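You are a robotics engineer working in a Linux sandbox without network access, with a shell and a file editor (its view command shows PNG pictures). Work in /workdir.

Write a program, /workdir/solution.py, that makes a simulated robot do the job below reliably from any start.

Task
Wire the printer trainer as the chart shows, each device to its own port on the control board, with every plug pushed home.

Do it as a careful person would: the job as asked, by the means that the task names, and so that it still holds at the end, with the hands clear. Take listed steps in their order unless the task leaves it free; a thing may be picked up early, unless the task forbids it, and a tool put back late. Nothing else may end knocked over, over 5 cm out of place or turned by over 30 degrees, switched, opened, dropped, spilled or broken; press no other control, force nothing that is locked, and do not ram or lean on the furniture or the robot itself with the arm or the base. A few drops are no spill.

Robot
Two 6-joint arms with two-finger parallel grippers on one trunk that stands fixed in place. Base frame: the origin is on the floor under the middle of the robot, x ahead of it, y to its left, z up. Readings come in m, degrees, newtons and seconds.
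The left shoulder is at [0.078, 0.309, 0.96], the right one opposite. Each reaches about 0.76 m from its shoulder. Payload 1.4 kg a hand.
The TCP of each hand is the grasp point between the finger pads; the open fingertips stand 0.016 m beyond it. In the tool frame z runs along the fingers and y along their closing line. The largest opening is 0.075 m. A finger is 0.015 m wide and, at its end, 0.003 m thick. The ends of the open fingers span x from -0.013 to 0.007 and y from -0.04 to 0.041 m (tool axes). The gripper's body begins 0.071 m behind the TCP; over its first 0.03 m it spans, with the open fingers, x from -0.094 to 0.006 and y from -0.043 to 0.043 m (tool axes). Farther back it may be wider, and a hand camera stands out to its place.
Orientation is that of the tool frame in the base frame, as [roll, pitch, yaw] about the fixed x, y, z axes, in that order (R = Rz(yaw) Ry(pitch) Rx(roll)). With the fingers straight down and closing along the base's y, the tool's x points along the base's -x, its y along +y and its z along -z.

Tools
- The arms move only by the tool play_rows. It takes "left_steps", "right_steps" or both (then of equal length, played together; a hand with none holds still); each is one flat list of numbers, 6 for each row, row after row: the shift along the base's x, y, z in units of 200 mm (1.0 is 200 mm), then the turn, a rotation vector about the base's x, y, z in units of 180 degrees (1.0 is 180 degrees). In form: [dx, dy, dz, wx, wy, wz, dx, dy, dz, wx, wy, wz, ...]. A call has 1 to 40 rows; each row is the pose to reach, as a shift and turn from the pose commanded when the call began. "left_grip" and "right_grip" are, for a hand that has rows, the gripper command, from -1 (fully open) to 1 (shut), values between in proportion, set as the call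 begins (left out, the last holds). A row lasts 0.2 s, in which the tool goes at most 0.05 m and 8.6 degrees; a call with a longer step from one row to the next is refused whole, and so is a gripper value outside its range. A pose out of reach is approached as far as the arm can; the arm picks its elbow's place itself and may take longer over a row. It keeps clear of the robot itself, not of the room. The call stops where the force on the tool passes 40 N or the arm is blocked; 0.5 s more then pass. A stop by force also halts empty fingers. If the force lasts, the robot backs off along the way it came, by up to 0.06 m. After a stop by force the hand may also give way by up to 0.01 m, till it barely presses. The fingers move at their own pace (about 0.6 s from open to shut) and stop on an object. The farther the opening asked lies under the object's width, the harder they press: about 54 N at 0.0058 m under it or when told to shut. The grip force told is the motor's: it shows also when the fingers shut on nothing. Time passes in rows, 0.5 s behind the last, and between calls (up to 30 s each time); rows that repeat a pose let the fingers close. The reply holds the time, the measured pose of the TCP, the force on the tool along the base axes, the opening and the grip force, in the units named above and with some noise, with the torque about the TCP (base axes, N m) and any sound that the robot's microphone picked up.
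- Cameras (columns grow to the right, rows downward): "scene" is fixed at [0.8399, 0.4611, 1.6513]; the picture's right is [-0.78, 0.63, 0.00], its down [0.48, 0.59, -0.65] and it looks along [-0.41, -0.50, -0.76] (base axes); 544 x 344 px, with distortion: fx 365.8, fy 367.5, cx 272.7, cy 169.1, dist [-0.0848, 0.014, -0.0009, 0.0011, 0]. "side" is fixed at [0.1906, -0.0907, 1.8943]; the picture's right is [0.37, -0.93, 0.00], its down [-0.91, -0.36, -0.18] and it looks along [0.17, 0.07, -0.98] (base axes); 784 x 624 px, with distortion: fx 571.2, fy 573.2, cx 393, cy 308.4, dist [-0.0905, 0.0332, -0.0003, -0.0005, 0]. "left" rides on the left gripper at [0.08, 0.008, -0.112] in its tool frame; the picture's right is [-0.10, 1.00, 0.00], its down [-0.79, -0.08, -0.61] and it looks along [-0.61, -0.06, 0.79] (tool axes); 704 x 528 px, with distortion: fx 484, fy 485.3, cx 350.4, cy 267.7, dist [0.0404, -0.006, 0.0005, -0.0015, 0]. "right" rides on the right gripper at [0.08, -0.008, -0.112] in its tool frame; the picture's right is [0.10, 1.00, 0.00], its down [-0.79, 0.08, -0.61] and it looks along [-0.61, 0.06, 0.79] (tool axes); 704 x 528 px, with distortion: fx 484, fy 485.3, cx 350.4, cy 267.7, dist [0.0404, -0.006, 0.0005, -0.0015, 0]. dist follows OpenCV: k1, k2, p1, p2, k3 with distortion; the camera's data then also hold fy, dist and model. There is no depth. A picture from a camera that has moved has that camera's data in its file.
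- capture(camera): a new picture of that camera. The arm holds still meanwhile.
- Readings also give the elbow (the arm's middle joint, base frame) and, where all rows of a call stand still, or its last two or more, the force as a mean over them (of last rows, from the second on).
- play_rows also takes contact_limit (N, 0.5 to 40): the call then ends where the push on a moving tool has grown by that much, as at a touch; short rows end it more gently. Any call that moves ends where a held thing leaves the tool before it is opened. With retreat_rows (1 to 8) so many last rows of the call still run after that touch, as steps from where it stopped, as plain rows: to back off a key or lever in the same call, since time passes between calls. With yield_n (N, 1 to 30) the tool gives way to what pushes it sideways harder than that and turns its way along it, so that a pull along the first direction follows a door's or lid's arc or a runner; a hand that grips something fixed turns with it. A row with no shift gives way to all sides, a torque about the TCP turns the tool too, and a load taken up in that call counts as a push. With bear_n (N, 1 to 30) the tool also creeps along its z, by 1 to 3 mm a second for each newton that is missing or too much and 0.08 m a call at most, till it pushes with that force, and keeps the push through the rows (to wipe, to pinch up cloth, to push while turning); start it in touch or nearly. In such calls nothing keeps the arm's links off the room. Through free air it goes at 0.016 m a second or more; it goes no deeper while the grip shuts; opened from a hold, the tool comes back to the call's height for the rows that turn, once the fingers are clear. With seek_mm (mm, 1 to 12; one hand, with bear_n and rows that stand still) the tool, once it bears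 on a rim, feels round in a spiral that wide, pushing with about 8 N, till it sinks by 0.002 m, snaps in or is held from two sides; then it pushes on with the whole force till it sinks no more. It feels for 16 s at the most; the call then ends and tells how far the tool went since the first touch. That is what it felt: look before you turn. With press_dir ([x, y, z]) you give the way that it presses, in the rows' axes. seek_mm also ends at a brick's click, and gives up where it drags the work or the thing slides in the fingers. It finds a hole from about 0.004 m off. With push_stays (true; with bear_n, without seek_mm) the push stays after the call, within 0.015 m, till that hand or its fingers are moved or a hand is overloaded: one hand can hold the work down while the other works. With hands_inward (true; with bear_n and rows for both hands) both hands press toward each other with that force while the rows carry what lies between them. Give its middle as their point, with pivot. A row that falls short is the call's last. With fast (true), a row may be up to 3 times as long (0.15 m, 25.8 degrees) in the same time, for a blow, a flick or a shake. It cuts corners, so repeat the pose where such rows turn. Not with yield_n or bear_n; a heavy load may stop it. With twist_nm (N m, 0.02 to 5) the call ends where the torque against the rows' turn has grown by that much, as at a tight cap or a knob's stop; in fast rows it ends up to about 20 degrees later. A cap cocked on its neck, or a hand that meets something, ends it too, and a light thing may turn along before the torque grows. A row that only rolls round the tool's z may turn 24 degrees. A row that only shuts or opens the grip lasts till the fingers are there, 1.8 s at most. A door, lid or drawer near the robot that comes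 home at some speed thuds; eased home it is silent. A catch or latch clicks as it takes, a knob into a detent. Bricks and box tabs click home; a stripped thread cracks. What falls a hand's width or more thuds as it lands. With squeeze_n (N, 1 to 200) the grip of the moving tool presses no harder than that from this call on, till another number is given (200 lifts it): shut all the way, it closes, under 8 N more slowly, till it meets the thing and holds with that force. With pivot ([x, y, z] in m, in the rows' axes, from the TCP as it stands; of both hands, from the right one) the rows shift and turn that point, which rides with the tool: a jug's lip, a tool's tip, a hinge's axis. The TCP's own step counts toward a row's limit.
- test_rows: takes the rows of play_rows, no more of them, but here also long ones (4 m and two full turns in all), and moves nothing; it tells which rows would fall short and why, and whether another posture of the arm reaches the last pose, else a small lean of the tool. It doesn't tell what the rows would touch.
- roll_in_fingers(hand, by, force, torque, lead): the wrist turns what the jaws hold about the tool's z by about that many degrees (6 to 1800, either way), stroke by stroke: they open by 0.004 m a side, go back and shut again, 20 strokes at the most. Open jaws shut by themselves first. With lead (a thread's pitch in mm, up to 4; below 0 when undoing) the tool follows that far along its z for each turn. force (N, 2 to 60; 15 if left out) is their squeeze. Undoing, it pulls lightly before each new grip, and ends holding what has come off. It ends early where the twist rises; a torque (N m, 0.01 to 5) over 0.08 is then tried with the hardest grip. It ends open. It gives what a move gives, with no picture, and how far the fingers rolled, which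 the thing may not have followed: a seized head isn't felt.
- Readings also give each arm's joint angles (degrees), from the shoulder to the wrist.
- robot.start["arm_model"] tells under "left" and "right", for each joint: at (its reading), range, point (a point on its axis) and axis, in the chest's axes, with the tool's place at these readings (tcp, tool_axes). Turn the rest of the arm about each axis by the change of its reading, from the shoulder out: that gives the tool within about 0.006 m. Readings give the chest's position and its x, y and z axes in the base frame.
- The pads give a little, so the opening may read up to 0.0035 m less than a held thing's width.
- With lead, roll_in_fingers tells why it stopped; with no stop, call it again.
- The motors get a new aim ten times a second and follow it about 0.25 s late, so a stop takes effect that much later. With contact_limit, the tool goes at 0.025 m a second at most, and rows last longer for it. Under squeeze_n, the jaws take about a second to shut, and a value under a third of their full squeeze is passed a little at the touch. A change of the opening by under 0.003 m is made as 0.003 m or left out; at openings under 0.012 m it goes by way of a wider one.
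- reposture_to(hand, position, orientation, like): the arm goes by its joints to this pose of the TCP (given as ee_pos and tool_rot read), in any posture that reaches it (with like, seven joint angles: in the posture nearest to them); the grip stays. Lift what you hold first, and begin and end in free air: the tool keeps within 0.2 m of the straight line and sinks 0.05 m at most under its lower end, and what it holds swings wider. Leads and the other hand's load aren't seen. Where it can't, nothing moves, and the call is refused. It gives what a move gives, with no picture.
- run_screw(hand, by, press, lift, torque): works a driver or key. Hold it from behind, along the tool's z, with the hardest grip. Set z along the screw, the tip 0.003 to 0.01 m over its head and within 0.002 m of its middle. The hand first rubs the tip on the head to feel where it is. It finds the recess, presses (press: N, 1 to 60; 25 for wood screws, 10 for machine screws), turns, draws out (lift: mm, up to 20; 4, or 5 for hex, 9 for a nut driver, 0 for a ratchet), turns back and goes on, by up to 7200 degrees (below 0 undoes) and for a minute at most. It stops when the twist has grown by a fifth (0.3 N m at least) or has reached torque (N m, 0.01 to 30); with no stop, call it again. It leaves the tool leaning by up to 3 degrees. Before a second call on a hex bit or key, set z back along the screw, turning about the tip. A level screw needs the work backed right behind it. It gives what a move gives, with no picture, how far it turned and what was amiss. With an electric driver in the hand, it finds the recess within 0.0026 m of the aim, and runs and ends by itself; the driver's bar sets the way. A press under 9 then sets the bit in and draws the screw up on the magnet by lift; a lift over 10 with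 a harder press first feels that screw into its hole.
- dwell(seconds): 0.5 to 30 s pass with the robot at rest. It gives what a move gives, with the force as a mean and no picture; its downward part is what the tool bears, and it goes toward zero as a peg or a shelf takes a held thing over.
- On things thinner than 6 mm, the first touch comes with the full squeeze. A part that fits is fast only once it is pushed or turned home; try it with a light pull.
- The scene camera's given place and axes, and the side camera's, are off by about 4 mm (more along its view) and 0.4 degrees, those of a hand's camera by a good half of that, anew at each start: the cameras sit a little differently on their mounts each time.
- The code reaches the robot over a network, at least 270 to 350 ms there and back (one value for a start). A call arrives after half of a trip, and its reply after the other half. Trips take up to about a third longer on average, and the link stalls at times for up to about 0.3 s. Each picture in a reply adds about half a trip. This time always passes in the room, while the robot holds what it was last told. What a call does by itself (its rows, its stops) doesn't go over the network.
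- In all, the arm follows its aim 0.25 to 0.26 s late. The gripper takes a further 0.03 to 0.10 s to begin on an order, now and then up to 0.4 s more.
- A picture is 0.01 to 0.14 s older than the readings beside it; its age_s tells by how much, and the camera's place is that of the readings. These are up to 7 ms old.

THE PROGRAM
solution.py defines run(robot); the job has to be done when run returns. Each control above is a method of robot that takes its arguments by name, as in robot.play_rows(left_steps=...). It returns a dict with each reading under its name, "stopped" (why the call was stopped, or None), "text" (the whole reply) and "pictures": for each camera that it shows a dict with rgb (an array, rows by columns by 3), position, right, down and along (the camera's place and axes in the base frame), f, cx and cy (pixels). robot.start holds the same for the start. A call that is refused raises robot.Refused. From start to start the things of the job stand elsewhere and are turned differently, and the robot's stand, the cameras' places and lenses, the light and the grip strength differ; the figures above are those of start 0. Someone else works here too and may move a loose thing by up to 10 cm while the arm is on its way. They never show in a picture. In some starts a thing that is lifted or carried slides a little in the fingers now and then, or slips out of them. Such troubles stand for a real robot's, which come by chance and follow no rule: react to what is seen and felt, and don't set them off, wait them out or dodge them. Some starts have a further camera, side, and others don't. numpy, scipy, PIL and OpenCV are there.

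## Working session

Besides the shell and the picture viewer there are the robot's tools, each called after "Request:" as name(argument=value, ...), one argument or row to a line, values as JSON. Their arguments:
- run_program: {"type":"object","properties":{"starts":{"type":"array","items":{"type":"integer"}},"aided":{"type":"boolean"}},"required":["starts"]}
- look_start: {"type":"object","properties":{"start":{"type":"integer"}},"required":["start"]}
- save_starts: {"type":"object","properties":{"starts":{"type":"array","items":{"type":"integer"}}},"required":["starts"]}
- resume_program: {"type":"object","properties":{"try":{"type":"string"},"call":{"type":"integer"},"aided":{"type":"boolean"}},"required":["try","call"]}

Start 0 reads:
time_s: 0.0
left_ee_pos: [0.2867, 0.4304, 1.0199]
left_tool_rot: [179.4, -0.5, -179.2]
left_ft_force: [0.5, 0.4, 0.2]
left_torque: [0.0, 0.01, 0.04]
left_finger_gap: 0.0749
left_gripper_force: 0.1
left_joint angles: [-25.5, 6.9, 0.0, 88.3, 85.0, 90.7, -24.7]
left_elbow: [0.107, 0.3219, 1.2219]
right_ee_pos: [0.2355, -0.4911, 0.9756]
right_tool_rot: [-179.9, -0.3, 179.1]
right_ft_force: [-0.2, -0.2, -0.2]
right_torque: [0.03, -0.01, 0.0]
right_finger_gap: 0.0749
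right_gripper_force: 0.0
right_joint angles: [-41.0, 4.4, 0.0, 101.1, 74.7, 90.2, -40.1]
right_elbow: [0.09, -0.3262, 1.2231]
chest position: [0.0001, -0.0001, 0.96]
chest axes: [[1.0, -0.0004, 0.0], [0.0004, 1.0, 0.0], [0.0, 0.0, 1.0]]
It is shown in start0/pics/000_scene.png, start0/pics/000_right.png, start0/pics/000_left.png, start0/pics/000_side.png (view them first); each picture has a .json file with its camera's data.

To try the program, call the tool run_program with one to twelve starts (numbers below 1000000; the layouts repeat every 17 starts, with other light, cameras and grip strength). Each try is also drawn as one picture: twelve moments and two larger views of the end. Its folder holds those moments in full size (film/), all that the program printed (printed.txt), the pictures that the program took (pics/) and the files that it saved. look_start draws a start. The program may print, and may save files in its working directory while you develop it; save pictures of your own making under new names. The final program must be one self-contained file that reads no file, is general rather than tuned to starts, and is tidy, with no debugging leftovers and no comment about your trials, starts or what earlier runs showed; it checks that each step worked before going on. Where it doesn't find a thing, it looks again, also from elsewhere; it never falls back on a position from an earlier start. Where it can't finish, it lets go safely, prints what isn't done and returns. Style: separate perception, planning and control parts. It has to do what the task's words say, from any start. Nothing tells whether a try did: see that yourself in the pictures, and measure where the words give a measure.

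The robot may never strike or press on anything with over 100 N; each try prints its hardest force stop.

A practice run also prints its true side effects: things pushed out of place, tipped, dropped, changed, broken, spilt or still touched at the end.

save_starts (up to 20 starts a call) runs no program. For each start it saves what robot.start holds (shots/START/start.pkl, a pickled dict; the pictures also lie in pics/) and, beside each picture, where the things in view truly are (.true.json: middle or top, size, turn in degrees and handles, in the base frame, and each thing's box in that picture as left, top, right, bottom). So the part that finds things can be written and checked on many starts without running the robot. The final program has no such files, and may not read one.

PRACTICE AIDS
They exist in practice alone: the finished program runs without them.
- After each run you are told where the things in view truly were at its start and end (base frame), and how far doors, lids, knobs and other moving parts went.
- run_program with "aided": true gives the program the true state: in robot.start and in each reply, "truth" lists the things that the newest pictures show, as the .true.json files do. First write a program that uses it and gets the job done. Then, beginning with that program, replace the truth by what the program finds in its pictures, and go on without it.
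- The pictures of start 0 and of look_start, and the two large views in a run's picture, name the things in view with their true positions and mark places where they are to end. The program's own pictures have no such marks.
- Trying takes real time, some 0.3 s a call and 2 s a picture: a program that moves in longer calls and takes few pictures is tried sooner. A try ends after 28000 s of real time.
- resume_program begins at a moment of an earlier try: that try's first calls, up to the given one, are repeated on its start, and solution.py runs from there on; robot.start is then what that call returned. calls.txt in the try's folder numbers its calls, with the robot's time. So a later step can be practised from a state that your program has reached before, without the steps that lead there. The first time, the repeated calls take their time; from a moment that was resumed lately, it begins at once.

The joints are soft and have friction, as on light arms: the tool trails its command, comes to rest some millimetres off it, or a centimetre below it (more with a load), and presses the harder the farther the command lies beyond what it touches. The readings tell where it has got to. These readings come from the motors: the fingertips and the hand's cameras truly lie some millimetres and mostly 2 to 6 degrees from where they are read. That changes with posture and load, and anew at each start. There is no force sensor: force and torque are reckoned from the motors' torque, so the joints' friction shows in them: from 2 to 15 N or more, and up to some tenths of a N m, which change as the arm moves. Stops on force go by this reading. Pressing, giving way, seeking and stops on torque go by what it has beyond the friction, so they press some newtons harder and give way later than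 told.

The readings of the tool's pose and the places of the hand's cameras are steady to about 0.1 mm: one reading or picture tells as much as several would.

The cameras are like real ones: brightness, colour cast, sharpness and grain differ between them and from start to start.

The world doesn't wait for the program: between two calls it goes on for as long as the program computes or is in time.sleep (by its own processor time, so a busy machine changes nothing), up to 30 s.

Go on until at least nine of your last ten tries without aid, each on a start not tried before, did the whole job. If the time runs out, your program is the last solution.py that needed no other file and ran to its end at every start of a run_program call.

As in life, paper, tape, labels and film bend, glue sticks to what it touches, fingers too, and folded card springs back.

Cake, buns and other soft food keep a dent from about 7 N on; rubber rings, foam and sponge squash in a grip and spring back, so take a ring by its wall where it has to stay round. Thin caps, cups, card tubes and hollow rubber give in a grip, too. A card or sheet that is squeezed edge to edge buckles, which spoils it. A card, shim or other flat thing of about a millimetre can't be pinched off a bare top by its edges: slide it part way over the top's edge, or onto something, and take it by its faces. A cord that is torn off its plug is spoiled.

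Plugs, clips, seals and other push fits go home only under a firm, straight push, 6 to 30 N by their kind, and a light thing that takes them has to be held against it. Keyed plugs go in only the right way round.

```bash
cd /workdir; ls -laR . | head -50; cat start0/pics/*.json; nproc; free -g; python3 -c "import numpy, scipy, cv2, PIL; print(numpy.__version__, scipy.__version__, cv2.__version__, PIL.__version__)"; pip list 2>/dev/null
```

```text
.:
total 16
drwxr-xr-x  4 agent agent 4096 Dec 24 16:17 .
drwxr-xr-x 22 root  root  4096 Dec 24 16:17 ..
drwxr-xr-x  2 agent agent 4096 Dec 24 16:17 pics
drwxr-xr-x  3 agent agent 4096 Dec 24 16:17 start0

./pics:
total 8
drwxr-xr-x 2 agent agent 4096 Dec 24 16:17 .
drwxr-xr-x 4 agent agent 4096 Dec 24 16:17 ..

./start0:
total 12
drwxr-xr-x 3 agent agent 4096 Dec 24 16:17 .
drwxr-xr-x 4 agent agent 4096 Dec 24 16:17 ..
drwxr-xr-x 2 agent agent 4096 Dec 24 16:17 pics

./start0/pics:
total 1852
drwxr-xr-x 2 agent agent   4096 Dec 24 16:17 .
drwxr-xr-x 3 agent agent   4096 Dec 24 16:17 ..
-rw-r--r-- 1 agent agent    276 Jan  1  1970 000_left.json
-rw-r--r-- 1 agent agent 377505 Jan  1  1970 000_left.png
-rw-r--r-- 1 agent agent    277 Jan  1  1970 000_right.json
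-rw-r--r-- 1 agent agent 464140 Jan  1  1970 000_right.png
-rw-r--r-- 1 agent agent    274 Jan  1  1970 000_scene.json
-rw-r--r-- 1 agent agent 307785 Jan  1  1970 000_scene.png
-rw-r--r-- 1 agent agent    277 Jan  1  1970 000_side.json
-rw-r--r-- 1 agent agent 709517 Jan  1  1970 000_side.png
{"position": [0.2079, 0.4361, 1.1323], "right": [0.084, 0.9964, 0.0108], "down": [0.7922, -0.0733, 0.6058], "along": [0.6044, -0.0424, -0.7955], "f": 484.0, "cx": 350.4, "cy": 267.7, "fy": 485.3, "dist": [0.0404, -0.006, 0.0005, -0.0015, 0], "model": "radial", "age_s": 0.022}{"position": [0.1569, -0.4973, 1.0877], "right": [-0.0826, 0.9965, 0.0003], "down": [0.7907, 0.0655, 0.6088], "along": [0.6067, 0.0505, -0.7934], "f": 484.0, "cx": 350.4, "cy": 267.7, "fy": 485.3, "dist": [0.0404, -0.006, 0.0005, -0.0015, 0], "model": "radial", "age_s": 0.046}{"position": [0.8399, 0.4611, 1.6513], "right": [-0.7758, 0.631, 0.0], "down": [0.4817, 0.5923, -0.6458], "along": [-0.4075, -0.501, -0.7635], "f": 365.8, "cx": 272.7, "cy": 169.1, "fy": 367.5, "dist": [-0.0848, 0.014, -0.0009, 0.0011, 0], "model": "radial", "age_s": 0.108}{"position": [0.1906, -0.0907, 1.8943], "right": [0.3682, -0.9297, 0.0], "down": [-0.914, -0.362, -0.1832], "along": [0.1703, 0.0674, -0.9831], "f": 571.2, "cx": 393.0, "cy": 308.4, "fy": 573.2, "dist": [-0.0905, 0.0332, -0.0003, -0.0005, 0], "model": "radial", "age_s": 0.066}2
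               total        used        free      shared  buff/cache   available
Mem:               3           0           3           0           0           3
Swap:              0           0           0
2.3.5 1.16.1 4.12.0 12.3.0
```

View /workdir/start0/pics/000_scene.png

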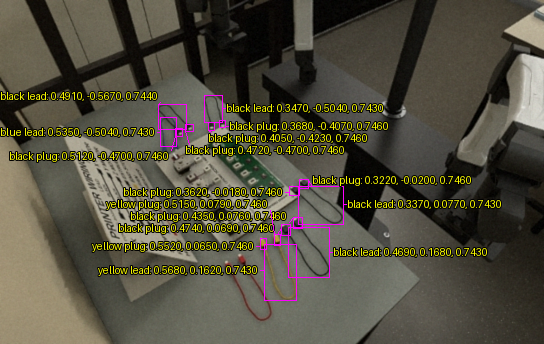

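View /workdir/start0/pics/000_side.png

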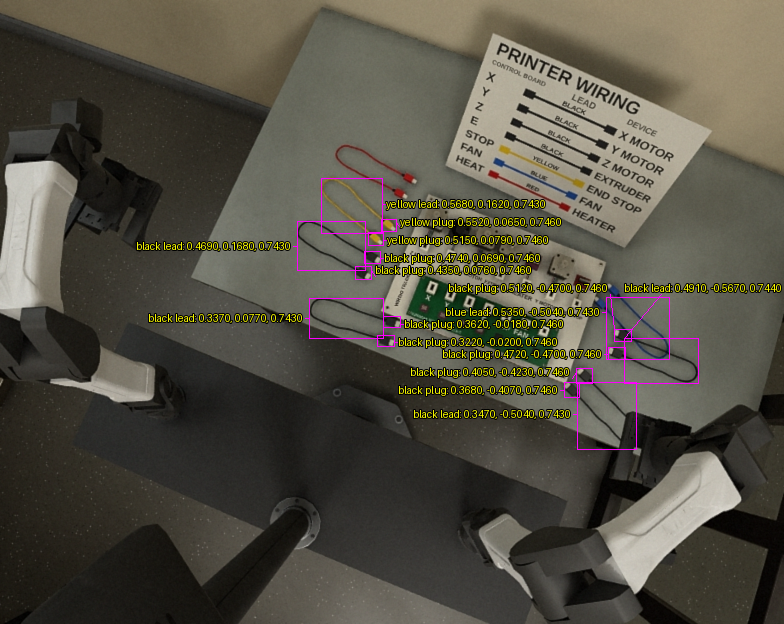

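View /workdir/start0/pics/000_left.png

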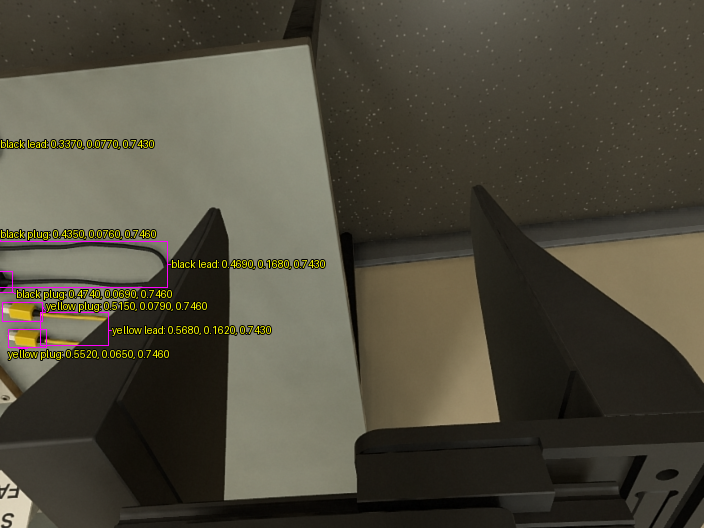

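View /workdir/start0/pics/000_right.png

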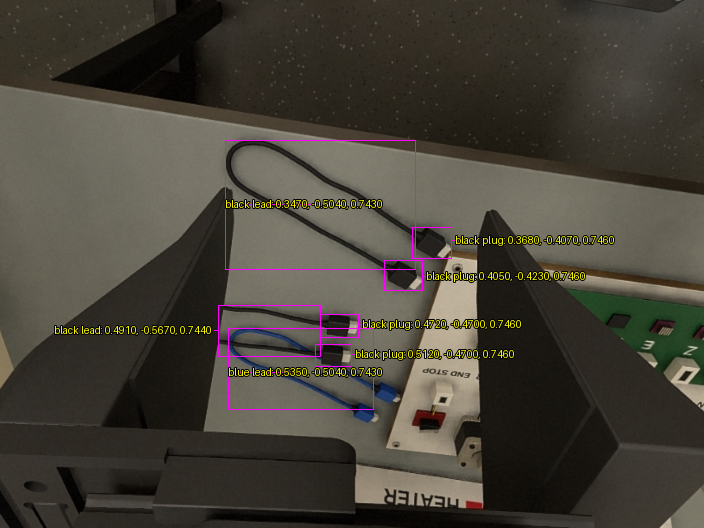

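Request:
save_starts(
  starts=[0,1,2,3,4,5,6,7,8,9,10,11,12,13,14,15,16],
)

```text
shots/0: start.pkl, pics/000_scene.true.json, pics/000_right.true.json, pics/000_left.true.json, pics/000_side.true.json
shots/1: start.pkl, pics/000_scene.true.json, pics/000_right.true.json, pics/000_left.true.json, pics/000_side.true.json
shots/2: start.pkl, pics/000_scene.true.json, pics/000_right.true.json, pics/000_left.true.json, pics/000_side.true.json
shots/3: start.pkl, pics/000_scene.true.json, pics/000_right.true.json, pics/000_left.true.json, pics/000_side.true.json
shots/4: start.pkl, pics/000_scene.true.json, pics/000_right.true.json, pics/000_left.true.json, pics/000_side.true.json
shots/5: start.pkl, pics/000_scene.true.json, pics/000_right.true.json, pics/000_left.true.json, pics/000_side.true.json
shots/6: start.pkl, pics/000_scene.true.json, pics/000_right.true.json, pics/000_left.true.json, pics/000_side.true.json
shots/7: start.pkl, pics/000_scene.true.json, pics/000_right.true.json, pics/000_left.true.json, pics/000_side.true.json
shots/8: start.pkl, pics/000_scene.true.json, pics/000_right.true.json, pics/000_left.true.json, pics/000_side.true.json
shots/9: start.pkl, pics/000_scene.true.json, pics/000_right.true.json, pics/000_left.true.json, pics/000_side.true.json
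shots/10: start.pkl, pics/000_scene.true.json, pics/000_right.true.json, pics/000_left.true.json, pics/000_side.true.json
shots/11: start.pkl, pics/000_scene.true.json, pics/000_right.true.json, pics/000_left.true.json, pics/000_side.true.json
shots/12: start.pkl, pics/000_scene.true.json, pics/000_right.true.json, pics/000_left.true.json, pics/000_side.true.json
shots/13: start.pkl, pics/000_scene.true.json, pics/000_right.true.json, pics/000_left.true.json, pics/000_side.true.json
shots/14: start.pkl, pics/000_scene.true.json, pics/000_right.true.json, pics/000_left.true.json, pics/000_side.true.json
shots/15: start.pkl, pics/000_scene.true.json, pics/000_right.true.json, pics/000_left.true.json, pics/000_side.true.json
shots/16: start.pkl, pics/000_scene.true.json, pics/000_right.true.json, pics/000_left.true.json, pics/000_side.true.json
```

```bash
cd /workdir; ls -R shots/0; cat shots/0/pics/000_side.true.json; echo; python3 -c "
import pickle
d=pickle.load(open('shots/0/start.pkl','rb'))
for k,v in d.items():
    if k=='pictures':
        for c,p in v.items(): print(c,{kk:(vv if kk!='rgb' else vv.shape) for kk,vv in p.items()})
    else: print(k,':',v)
"
```

```text
shots/0:
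pics
start.pkl

shots/0/pics:
000_left.json
000_left.png
000_left.true.json
000_right.json
000_right.png
000_right.true.json
000_scene.json
000_scene.png
000_scene.true.json
000_side.json
000_side.png
000_side.true.json
{"time_s": 0.0, "things": [{"name": "black lead", "centre": [0.337, 0.077, 0.743], "corners": [[0.321, -0.005, 0.746], [0.361, -0.003, 0.746], [0.35, 0.141, 0.742], [0.318, 0.142, 0.742]], "top_z": 0.746, "box": [309, 298, 383, 338]}, {"name": "black plug", "centre": [0.322, -0.02, 0.746], "size": [0.017, 0.012, 0.035], "yaw": -177.0, "tilt": 90, "foot_top_z": [0.74, 0.752], "box": [377, 335, 394, 346]}, {"name": "black plug", "centre": [0.362, -0.018, 0.746], "size": [0.017, 0.012, 0.035], "yaw": -177.0, "tilt": 90, "foot_top_z": [0.74, 0.752], "box": [383, 316, 400, 327]}, {"name": "black lead", "centre": [0.347, -0.504, 0.743], "corners": [[0.331, -0.575, 0.742], [0.398, -0.437, 0.746], [0.362, -0.421, 0.746], [0.308, -0.564, 0.742]], "top_z": 0.746, "box": [577, 382, 636, 449]}, {"name": "black plug", "centre": [0.368, -0.407, 0.746], "size": [0.017, 0.012, 0.035], "yaw": -23.0, "tilt": 90, "foot_top_z": [0.74, 0.752], "box": [564, 382, 579, 397]}, {"name": "black plug", "centre": [0.405, -0.423, 0.746], "size": [0.017, 0.012, 0.035], "yaw": -23.0, "tilt": 90, "foot_top_z": [0.74, 0.752], "box": [576, 368, 592, 383]}, {"name": "black lead", "centre": [0.469, 0.168, 0.743], "corners": [[0.477, 0.085, 0.746], [0.496, 0.227, 0.742], [0.465, 0.236, 0.742], [0.437, 0.091, 0.746]], "top_z": 0.746, "box": [297, 221, 365, 270]}, {"name": "black plug", "centre": [0.435, 0.076, 0.746], "size": [0.017, 0.012, 0.035], "yaw": 171.0, "tilt": 90, "foot_top_z": [0.74, 0.752], "box": [355, 266, 371, 279]}, {"name": "black plug", "centre": [0.474, 0.069, 0.746], "size":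 [0.017, 0.012, 0.035], "yaw": 171.0, "tilt": 90, "foot_top_z": [0.74, 0.752], "box": [364, 251, 380, 263]}, {"name": "black lead", "centre": [0.491, -0.567, 0.744], "corners": [[0.478, -0.638, 0.742], [0.504, -0.639, 0.743], [0.512, -0.486, 0.747], [0.472, -0.485, 0.746]], "top_z": 0.747, "box": [624, 338, 698, 383]}, {"name": "black plug", "centre": [0.472, -0.47, 0.746], "size": [0.017, 0.012, 0.035], "yaw": 0.0, "tilt": 90, "foot_top_z": [0.74, 0.752], "box": [608, 347, 625, 359]}, {"name": "black plug", "centre": [0.512, -0.47, 0.746], "size": [0.017, 0.012, 0.035], "yaw": 0.0, "tilt": 88, "foot_top_z": [0.74, 0.753], "box": [614, 329, 631, 341]}, {"name": "yellow lead", "centre": [0.568, 0.162, 0.743], "corners": [[0.557, 0.079, 0.746], [0.604, 0.218, 0.742], [0.578, 0.228, 0.742], [0.52, 0.093, 0.746]], "top_z": 0.746, "box": [321, 178, 382, 233]}, {"name": "yellow plug", "centre": [0.515, 0.079, 0.746], "size": [0.013, 0.012, 0.035], "yaw": 159.0, "tilt": 90, "foot_top_z": [0.74, 0.752], "box": [368, 232, 383, 245]}, {"name": "yellow plug", "centre": [0.552, 0.065, 0.746], "size": [0.013, 0.012, 0.035], "yaw": 159.0, "tilt": 90, "foot_top_z": [0.74, 0.752], "box": [381, 219, 396, 231]}, {"name": "blue lead", "centre": [0.535, -0.504, 0.743], "corners": [[0.526, -0.569, 0.742], [0.588, -0.438, 0.746], [0.551, -0.421, 0.746], [0.497, -0.56, 0.742]], "top_z": 0.746, "box": [606, 297, 669, 359]}]}
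stopped : None
text : time_s: 0.0
left_ee_pos: [0.2867, 0.4304, 1.0199]
left_tool_rot: [179.4, -0.5, -179.2]
left_ft_force: [0.5, 0.4, 0.2]
left_torque: [0.0, 0.01, 0.04]
left_finger_gap: 0.0749
left_gripper_force: 0.1
left_joint angles: [-25.5, 6.9, 0.0, 88.3, 85.0, 90.7, -24.7]
left_elbow: [0.107, 0.3219, 1.2219]
right_ee_pos: [0.2355, -0.4911, 0.9756]
right_tool_rot: [-179.9, -0.3, 179.1]
right_ft_force: [-0.2, -0.2, -0.2]
right_torque: [0.03, -0.01, 0.0]
right_finger_gap: 0.0749
right_gripper_force: 0.0
right_joint angles: [-41.0, 4.4, 0.0, 101.1, 74.7, 90.2, -40.1]
right_elbow: [0.09, -0.3262, 1.2231]
chest position: [0.0001, -0.0001, 0.96]
chest axes: [[1.0, -0.0004, 0.0], [0.0004, 1.0, 0.0], [0.0, 0.0, 1.0]]
time_s : 0.0
left_ee_pos : [0.2867, 0.4304, 1.0199]
left_tool_rot : [179.4, -0.5, -179.2]
left_ft_force : [0.5, 0.4, 0.2]
left_torque : [0.0, 0.01, 0.04]
left_finger_gap : 0.0749
left_gripper_force : 0.1
left_joint angles : [-25.5, 6.9, 0.0, 88.3, 85.0, 90.7, -24.7]
left_elbow : [0.107, 0.3219, 1.2219]
right_ee_pos : [0.2355, -0.4911, 0.9756]
right_tool_rot : [-179.9, -0.3, 179.1]
right_ft_force : [-0.2, -0.2, -0.2]
right_torque : [0.03, -0.01, 0.0]
right_finger_gap : 0.0749
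right_gripper_force : 0.0
right_joint angles : [-41.0, 4.4, 0.0, 101.1, 74.7, 90.2, -40.1]
right_elbow : [0.09, -0.3262, 1.2231]
chest position : [0.0001, -0.0001, 0.96]
chest axes : [[1.0, -0.0004, 0.0], [0.0004, 1.0, 0.0], [0.0, 0.0, 1.0]]
scene {'position': array([0.8399, 0.4611, 1.6513]), 'right': array([-0.7758,  0.631 ,  0.    ]), 'down': array([ 0.4817,  0.5923, -0.6458]), 'along': array([-0.4075, -0.501 , -0.7635]), 'f': 365.8, 'cx': 272.7, 'cy': 169.1, 'fy': 367.5, 'dist': array([-0.0848,  0.014 , -0.0009,  0.0011,  0.    ]), 'model': 'radial', 'age_s': 0.108, 'rgb': (344, 544, 3)}
right {'position': array([ 0.1569, -0.4973,  1.0877]), 'right': array([-8.260e-02,  9.965e-01,  3.000e-04]), 'down': array([0.7907, 0.0655, 0.6088]), 'along': array([ 0.6067,  0.0505, -0.7934]), 'f': 484.0, 'cx': 350.4, 'cy': 267.7, 'fy': 485.3, 'dist': array([ 0.0404, -0.006 ,  0.0005, -0.0015,  0.    ]), 'model': 'radial', 'age_s': 0.046, 'rgb': (528, 704, 3)}
left {'position': array([0.2079, 0.4361, 1.1323]), 'right': array([0.084 , 0.9964, 0.0108]), 'down': array([ 0.7922, -0.0733,  0.6058]), 'along': array([ 0.6044, -0.0424, -0.7955]), 'f': 484.0, 'cx': 350.4, 'cy': 267.7, 'fy': 485.3, 'dist': array([ 0.0404, -0.006 ,  0.0005, -0.0015,  0.    ]), 'model': 'radial', 'age_s': 0.022, 'rgb': (528, 704, 3)}
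side {'position': array([ 0.1906, -0.0907,  1.8943]), 'right': array([ 0.3682, -0.9297,  0.    ]), 'down': array([-0.914 , -0.362 , -0.1832]), 'along': array([ 0.1703,  0.0674, -0.9831]), 'f': 571.2, 'cx': 393.0, 'cy': 308.4, 'fy': 573.2, 'dist': array([-0.0905,  0.0332, -0.0003, -0.0005,  0.    ]), 'model': 'radial', 'age_s': 0.066, 'rgb': (624, 784, 3)}
arm_model : {'left': {'at': [-25.46, 6.9, 0.0, 88.29, 84.99, 90.75, -24.68], 'range': [[-148.0, 173.0], [-88.0, 118.0], [0.0, 0.0], [2.0, 175.0], [-88.0, 88.0], [2.0, 178.0], [-118.0, 118.0]], 'point': [[0.06, 0.3, -0.0409], [0.0781, 0.3086, 0.0], [0.0781, 0.3086, 0.0], [0.1067, 0.3222, 0.2621], [0.3319, 0.4294, 0.2997], [0.3673, 0.4463, 0.2256], [0.3314, 0.4297, 0.1904]], 'axis': [[0.0, 0.0, -1.0], [-0.4299, 0.9029, 0.0], [0.0, 0.0, 0.0], [-0.4299, 0.9029, 0.0], [-0.4299, 0.9029, 0.0], [0.9029, 0.4299, -0.003], [0.0083, -0.0105, 0.9999]], 'slides': [False, False, False, False, False, False, False], 'tcp': [0.2863, 0.4305, 0.0598], 'tool_axes': [[-0.9999, -0.0137, 0.0082], [-0.0136, 0.9999, 0.0106], [-0.0083, 0.0105, -0.9999]]}, 'right': {'at': [-40.97, 4.39, 0.0, 101.07, 74.73, 90.25, -40.1], 'range': [[-148.0, 173.0], [-88.0, 118.0], [0.0, 0.0], [2.0, 175.0], [-88.0, 88.0], [2.0, 178.0], [-118.0, 118.0]], 'point': [[0.06, -0.3, -0.0409], [0.0751, -0.3131, 0.0], [0.0751, -0.3131, 0.0], [0.0904, -0.3263, 0.2632], [0.2807, -0.4916, 0.2558], [0.3104, -0.5174, 0.1816], [0.2804, -0.4915, 0.1465]], 'axis': [[0.0, 0.0, 1.0], [0.6556, 0.7551, 0.0], [0.0, 0.0, 0.0], [0.6556, 0.7551, 0.0], [0.6556, 0.7551, 0.0], [-0.7551, 0.6556, 0.0033], [-0.0053, -0.0011, -1.0]], 'slides': [False, False, False, False, False, False, False], 'tcp': [0.2357, -0.491, 0.0157], 'tool_axes': [[-0.9999, 0.0151, 0.0053], [0.0151, 0.9999, -0.0012], [-0.0053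, -0.0011, -1.0]]}}
```

```bash
cd /workdir; cat > /tmp/m.py <<'E'
from PIL import Image
import sys,glob,os
for cam in ['scene','side']:
    ims=[]
    for s in range(17):
        p=f'shots/{s}/pics/000_{cam}.png'
        if os.path.exists(p): ims.append((s,Image.open(p)))
    print(cam,[(s,i.size) for s,i in ims])
E
python3 /tmp/m.py; python3 - <<'E'
from PIL import Image
im=Image.open('/workdir/shots/0/pics/000_side.png').crop((280,20,740,470)).resize((1380,1350),Image.LANCZOS); im.save('/tmp/a.png')
E
for s in 0 1 2; do for c in scene left right side; do python3 -c "
import json
d=json.load(open('shots/$s/pics/000_$c.true.json'))
print('$s $c', [t['name'] for t in d['things']])
"; done; done
```

```text
scene [(0, (544, 344)), (1, (544, 344)), (2, (544, 344)), (3, (544, 344)), (4, (544, 344)), (5, (544, 344)), (6, (544, 344)), (7, (544, 344)), (8, (544, 344)), (9, (544, 344)), (10, (544, 344)), (11, (544, 344)), (12, (544, 344)), (13, (544, 344)), (14, (544, 344)), (15, (544, 344)), (16, (544, 344))]
side [(0, (784, 624)), (1, (784, 624)), (2, (784, 624)), (3, (784, 624)), (4, (784, 624)), (5, (784, 624)), (6, (784, 624)), (7, (784, 624)), (8, (784, 624)), (9, (784, 624)), (10, (784, 624)), (11, (784, 624)), (12, (784, 624)), (13, (784, 624)), (14, (784, 624)), (15, (784, 624)), (16, (784, 624))]
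0 scene ['black lead', 'black plug', 'black plug', 'black lead', 'black plug', 'black plug', 'black lead', 'black plug', 'black plug', 'black lead', 'black plug', 'black plug', 'yellow lead', 'yellow plug', 'yellow plug', 'blue lead']
0 left ['black lead', 'black plug', 'black plug', 'black lead', 'black plug', 'black plug', 'black lead', 'black plug', 'black plug', 'black lead', 'black plug', 'black plug', 'yellow lead', 'yellow plug', 'yellow plug', 'blue lead']
0 right ['black lead', 'black plug', 'black plug', 'black lead', 'black plug', 'black plug', 'black lead', 'black plug', 'black plug', 'black lead', 'black plug', 'black plug', 'yellow lead', 'yellow plug', 'yellow plug', 'blue lead']
0 side ['black lead', 'black plug', 'black plug', 'black lead', 'black plug', 'black plug', 'black lead', 'black plug', 'black plug', 'black lead', 'black plug', 'black plug', 'yellow lead', 'yellow plug', 'yellow plug', 'blue lead']
1 scene ['black lead', 'black plug', 'black plug', 'black lead', 'black plug', 'black plug', 'black lead', 'black plug', 'black plug', 'black lead', 'black plug', 'black plug', 'yellow lead', 'yellow plug', 'yellow plug', 'blue lead']
1 left ['black lead', 'black plug', 'black plug', 'black lead', 'black plug', 'black plug', 'black lead', 'black plug', 'black plug', 'black lead', 'black plug', 'black plug', 'yellow lead', 'yellow plug', 'yellow plug', 'blue lead']
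1 right ['black lead', 'black plug', 'black plug', 'black lead', 'black plug', 'black plug', 'black lead', 'black plug', 'black plug', 'black lead', 'black plug', 'black plug', 'yellow lead', 'yellow plug', 'yellow plug', 'blue lead']
1 side ['black lead', 'black plug', 'black plug', 'black lead', 'black plug', 'black plug', 'black lead', 'black plug', 'black plug', 'black lead', 'black plug', 'black plug', 'yellow lead', 'yellow plug', 'yellow plug', 'blue lead']
2 scene ['black lead', 'black plug', 'black plug', 'black lead', 'black plug', 'black plug', 'black lead', 'black plug', 'black plug', 'black lead', 'black plug', 'black plug', 'yellow lead', 'yellow plug', 'yellow plug', 'blue lead']
2 left ['black lead', 'black plug', 'black plug', 'black lead', 'black plug', 'black plug', 'black lead', 'black plug', 'black plug', 'black lead', 'black plug', 'black plug', 'yellow lead', 'yellow plug', 'yellow plug', 'blue lead']
2 right ['black lead', 'black plug', 'black plug', 'black lead', 'black plug', 'black plug', 'black lead', 'black plug', 'black plug', 'black lead', 'black plug', 'black plug', 'yellow lead', 'yellow plug', 'yellow plug', 'blue lead']
2 side ['black lead', 'black plug', 'black plug', 'black lead', 'black plug', 'black plug', 'black lead', 'black plug', 'black plug', 'black lead', 'black plug', 'black plug', 'yellow lead', 'yellow plug', 'yellow plug', 'blue lead']
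```

View /tmp/a.png

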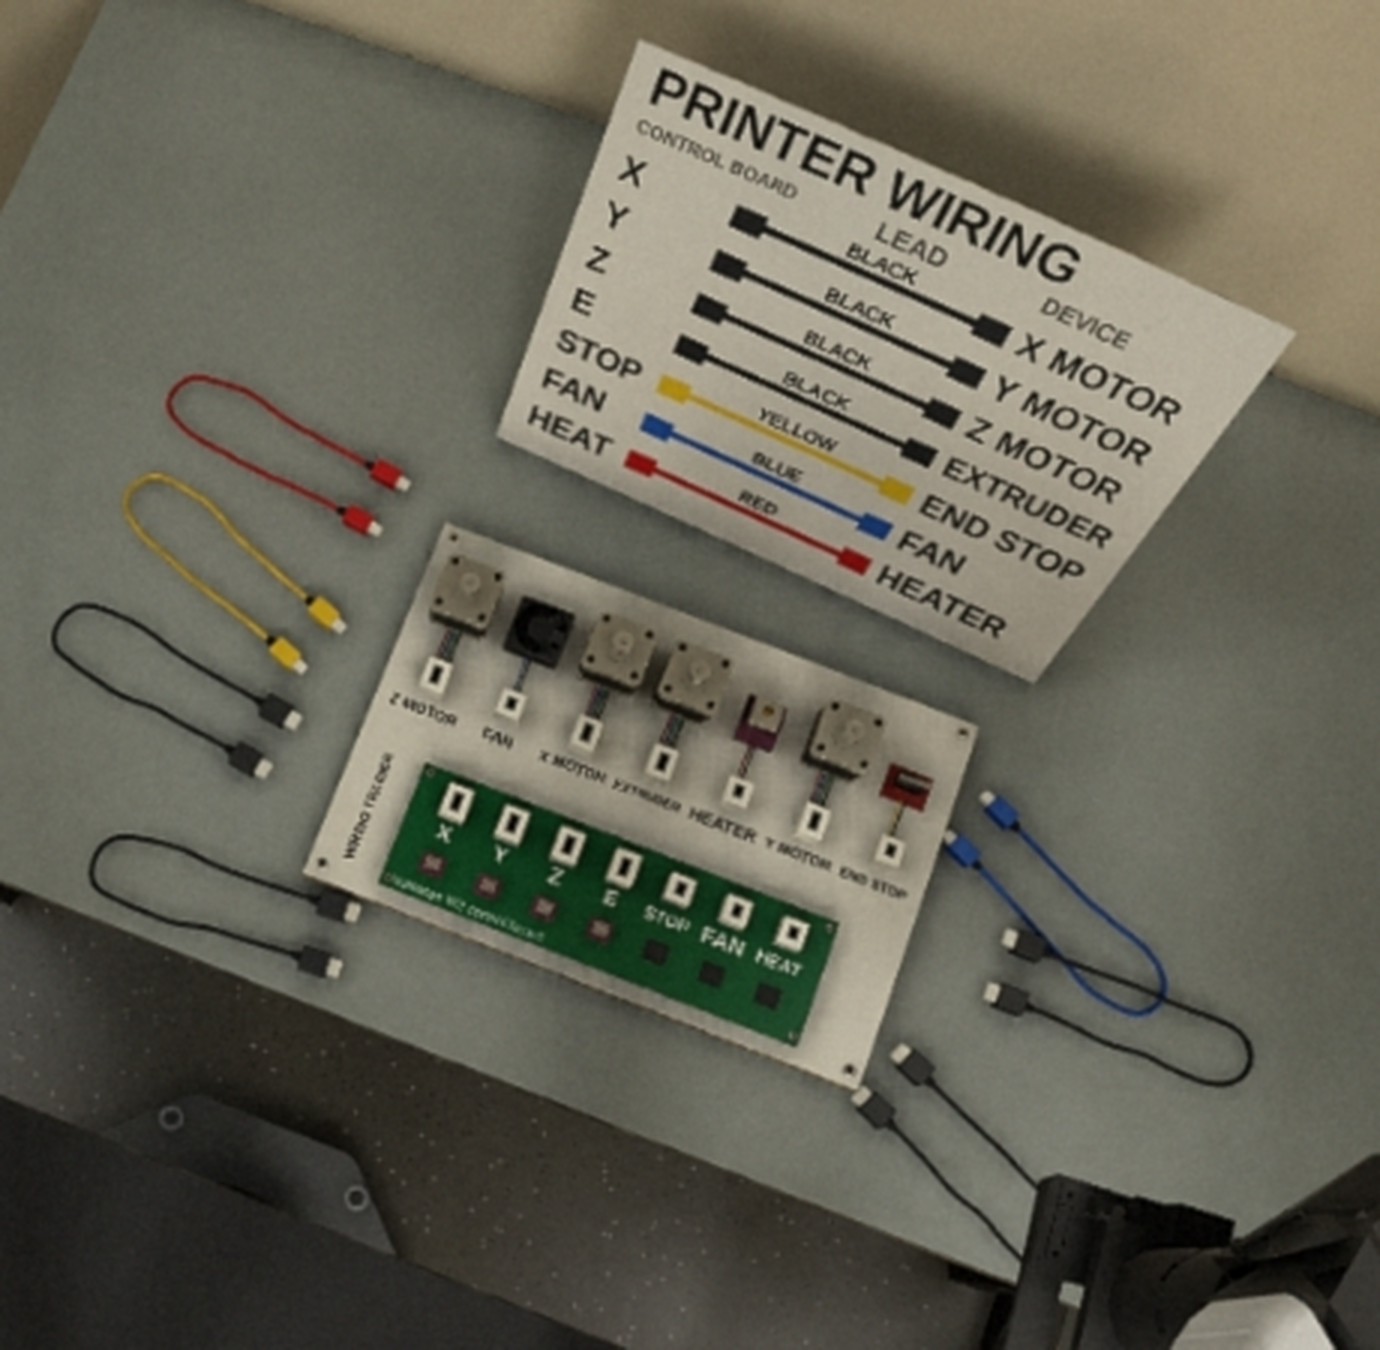

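```bash
cd /workdir; python3 - <<'E'
from PIL import Image, ImageDraw
for k,rng in enumerate([range(1,5),range(5,9),range(9,13),range(13,17)]):
    M=Image.new('RGB',(784*2,624*2))
    for i,s in enumerate(rng):
        im=Image.open(f'shots/{s}/pics/000_side.png').convert('RGB'); ImageDraw.Draw(im).text((5,5),str(s),fill=(255,255,0))
        M.paste(im,((i%2)*784,(i//2)*624))
    M.save(f'/tmp/m{k}.png')
M=Image.new('RGB',(544*3,344*4))
for i,s in enumerate(range(12)):
    im=Image.open(f'shots/{s}/pics/000_scene.png').convert('RGB'); ImageDraw.Draw(im).text((5,5),str(s),fill=(255,255,0))
    M.paste(im,((i%3)*544,(i//3)*344))
M.save('/tmp/sc.png')
E
```

```text
(no output)
```

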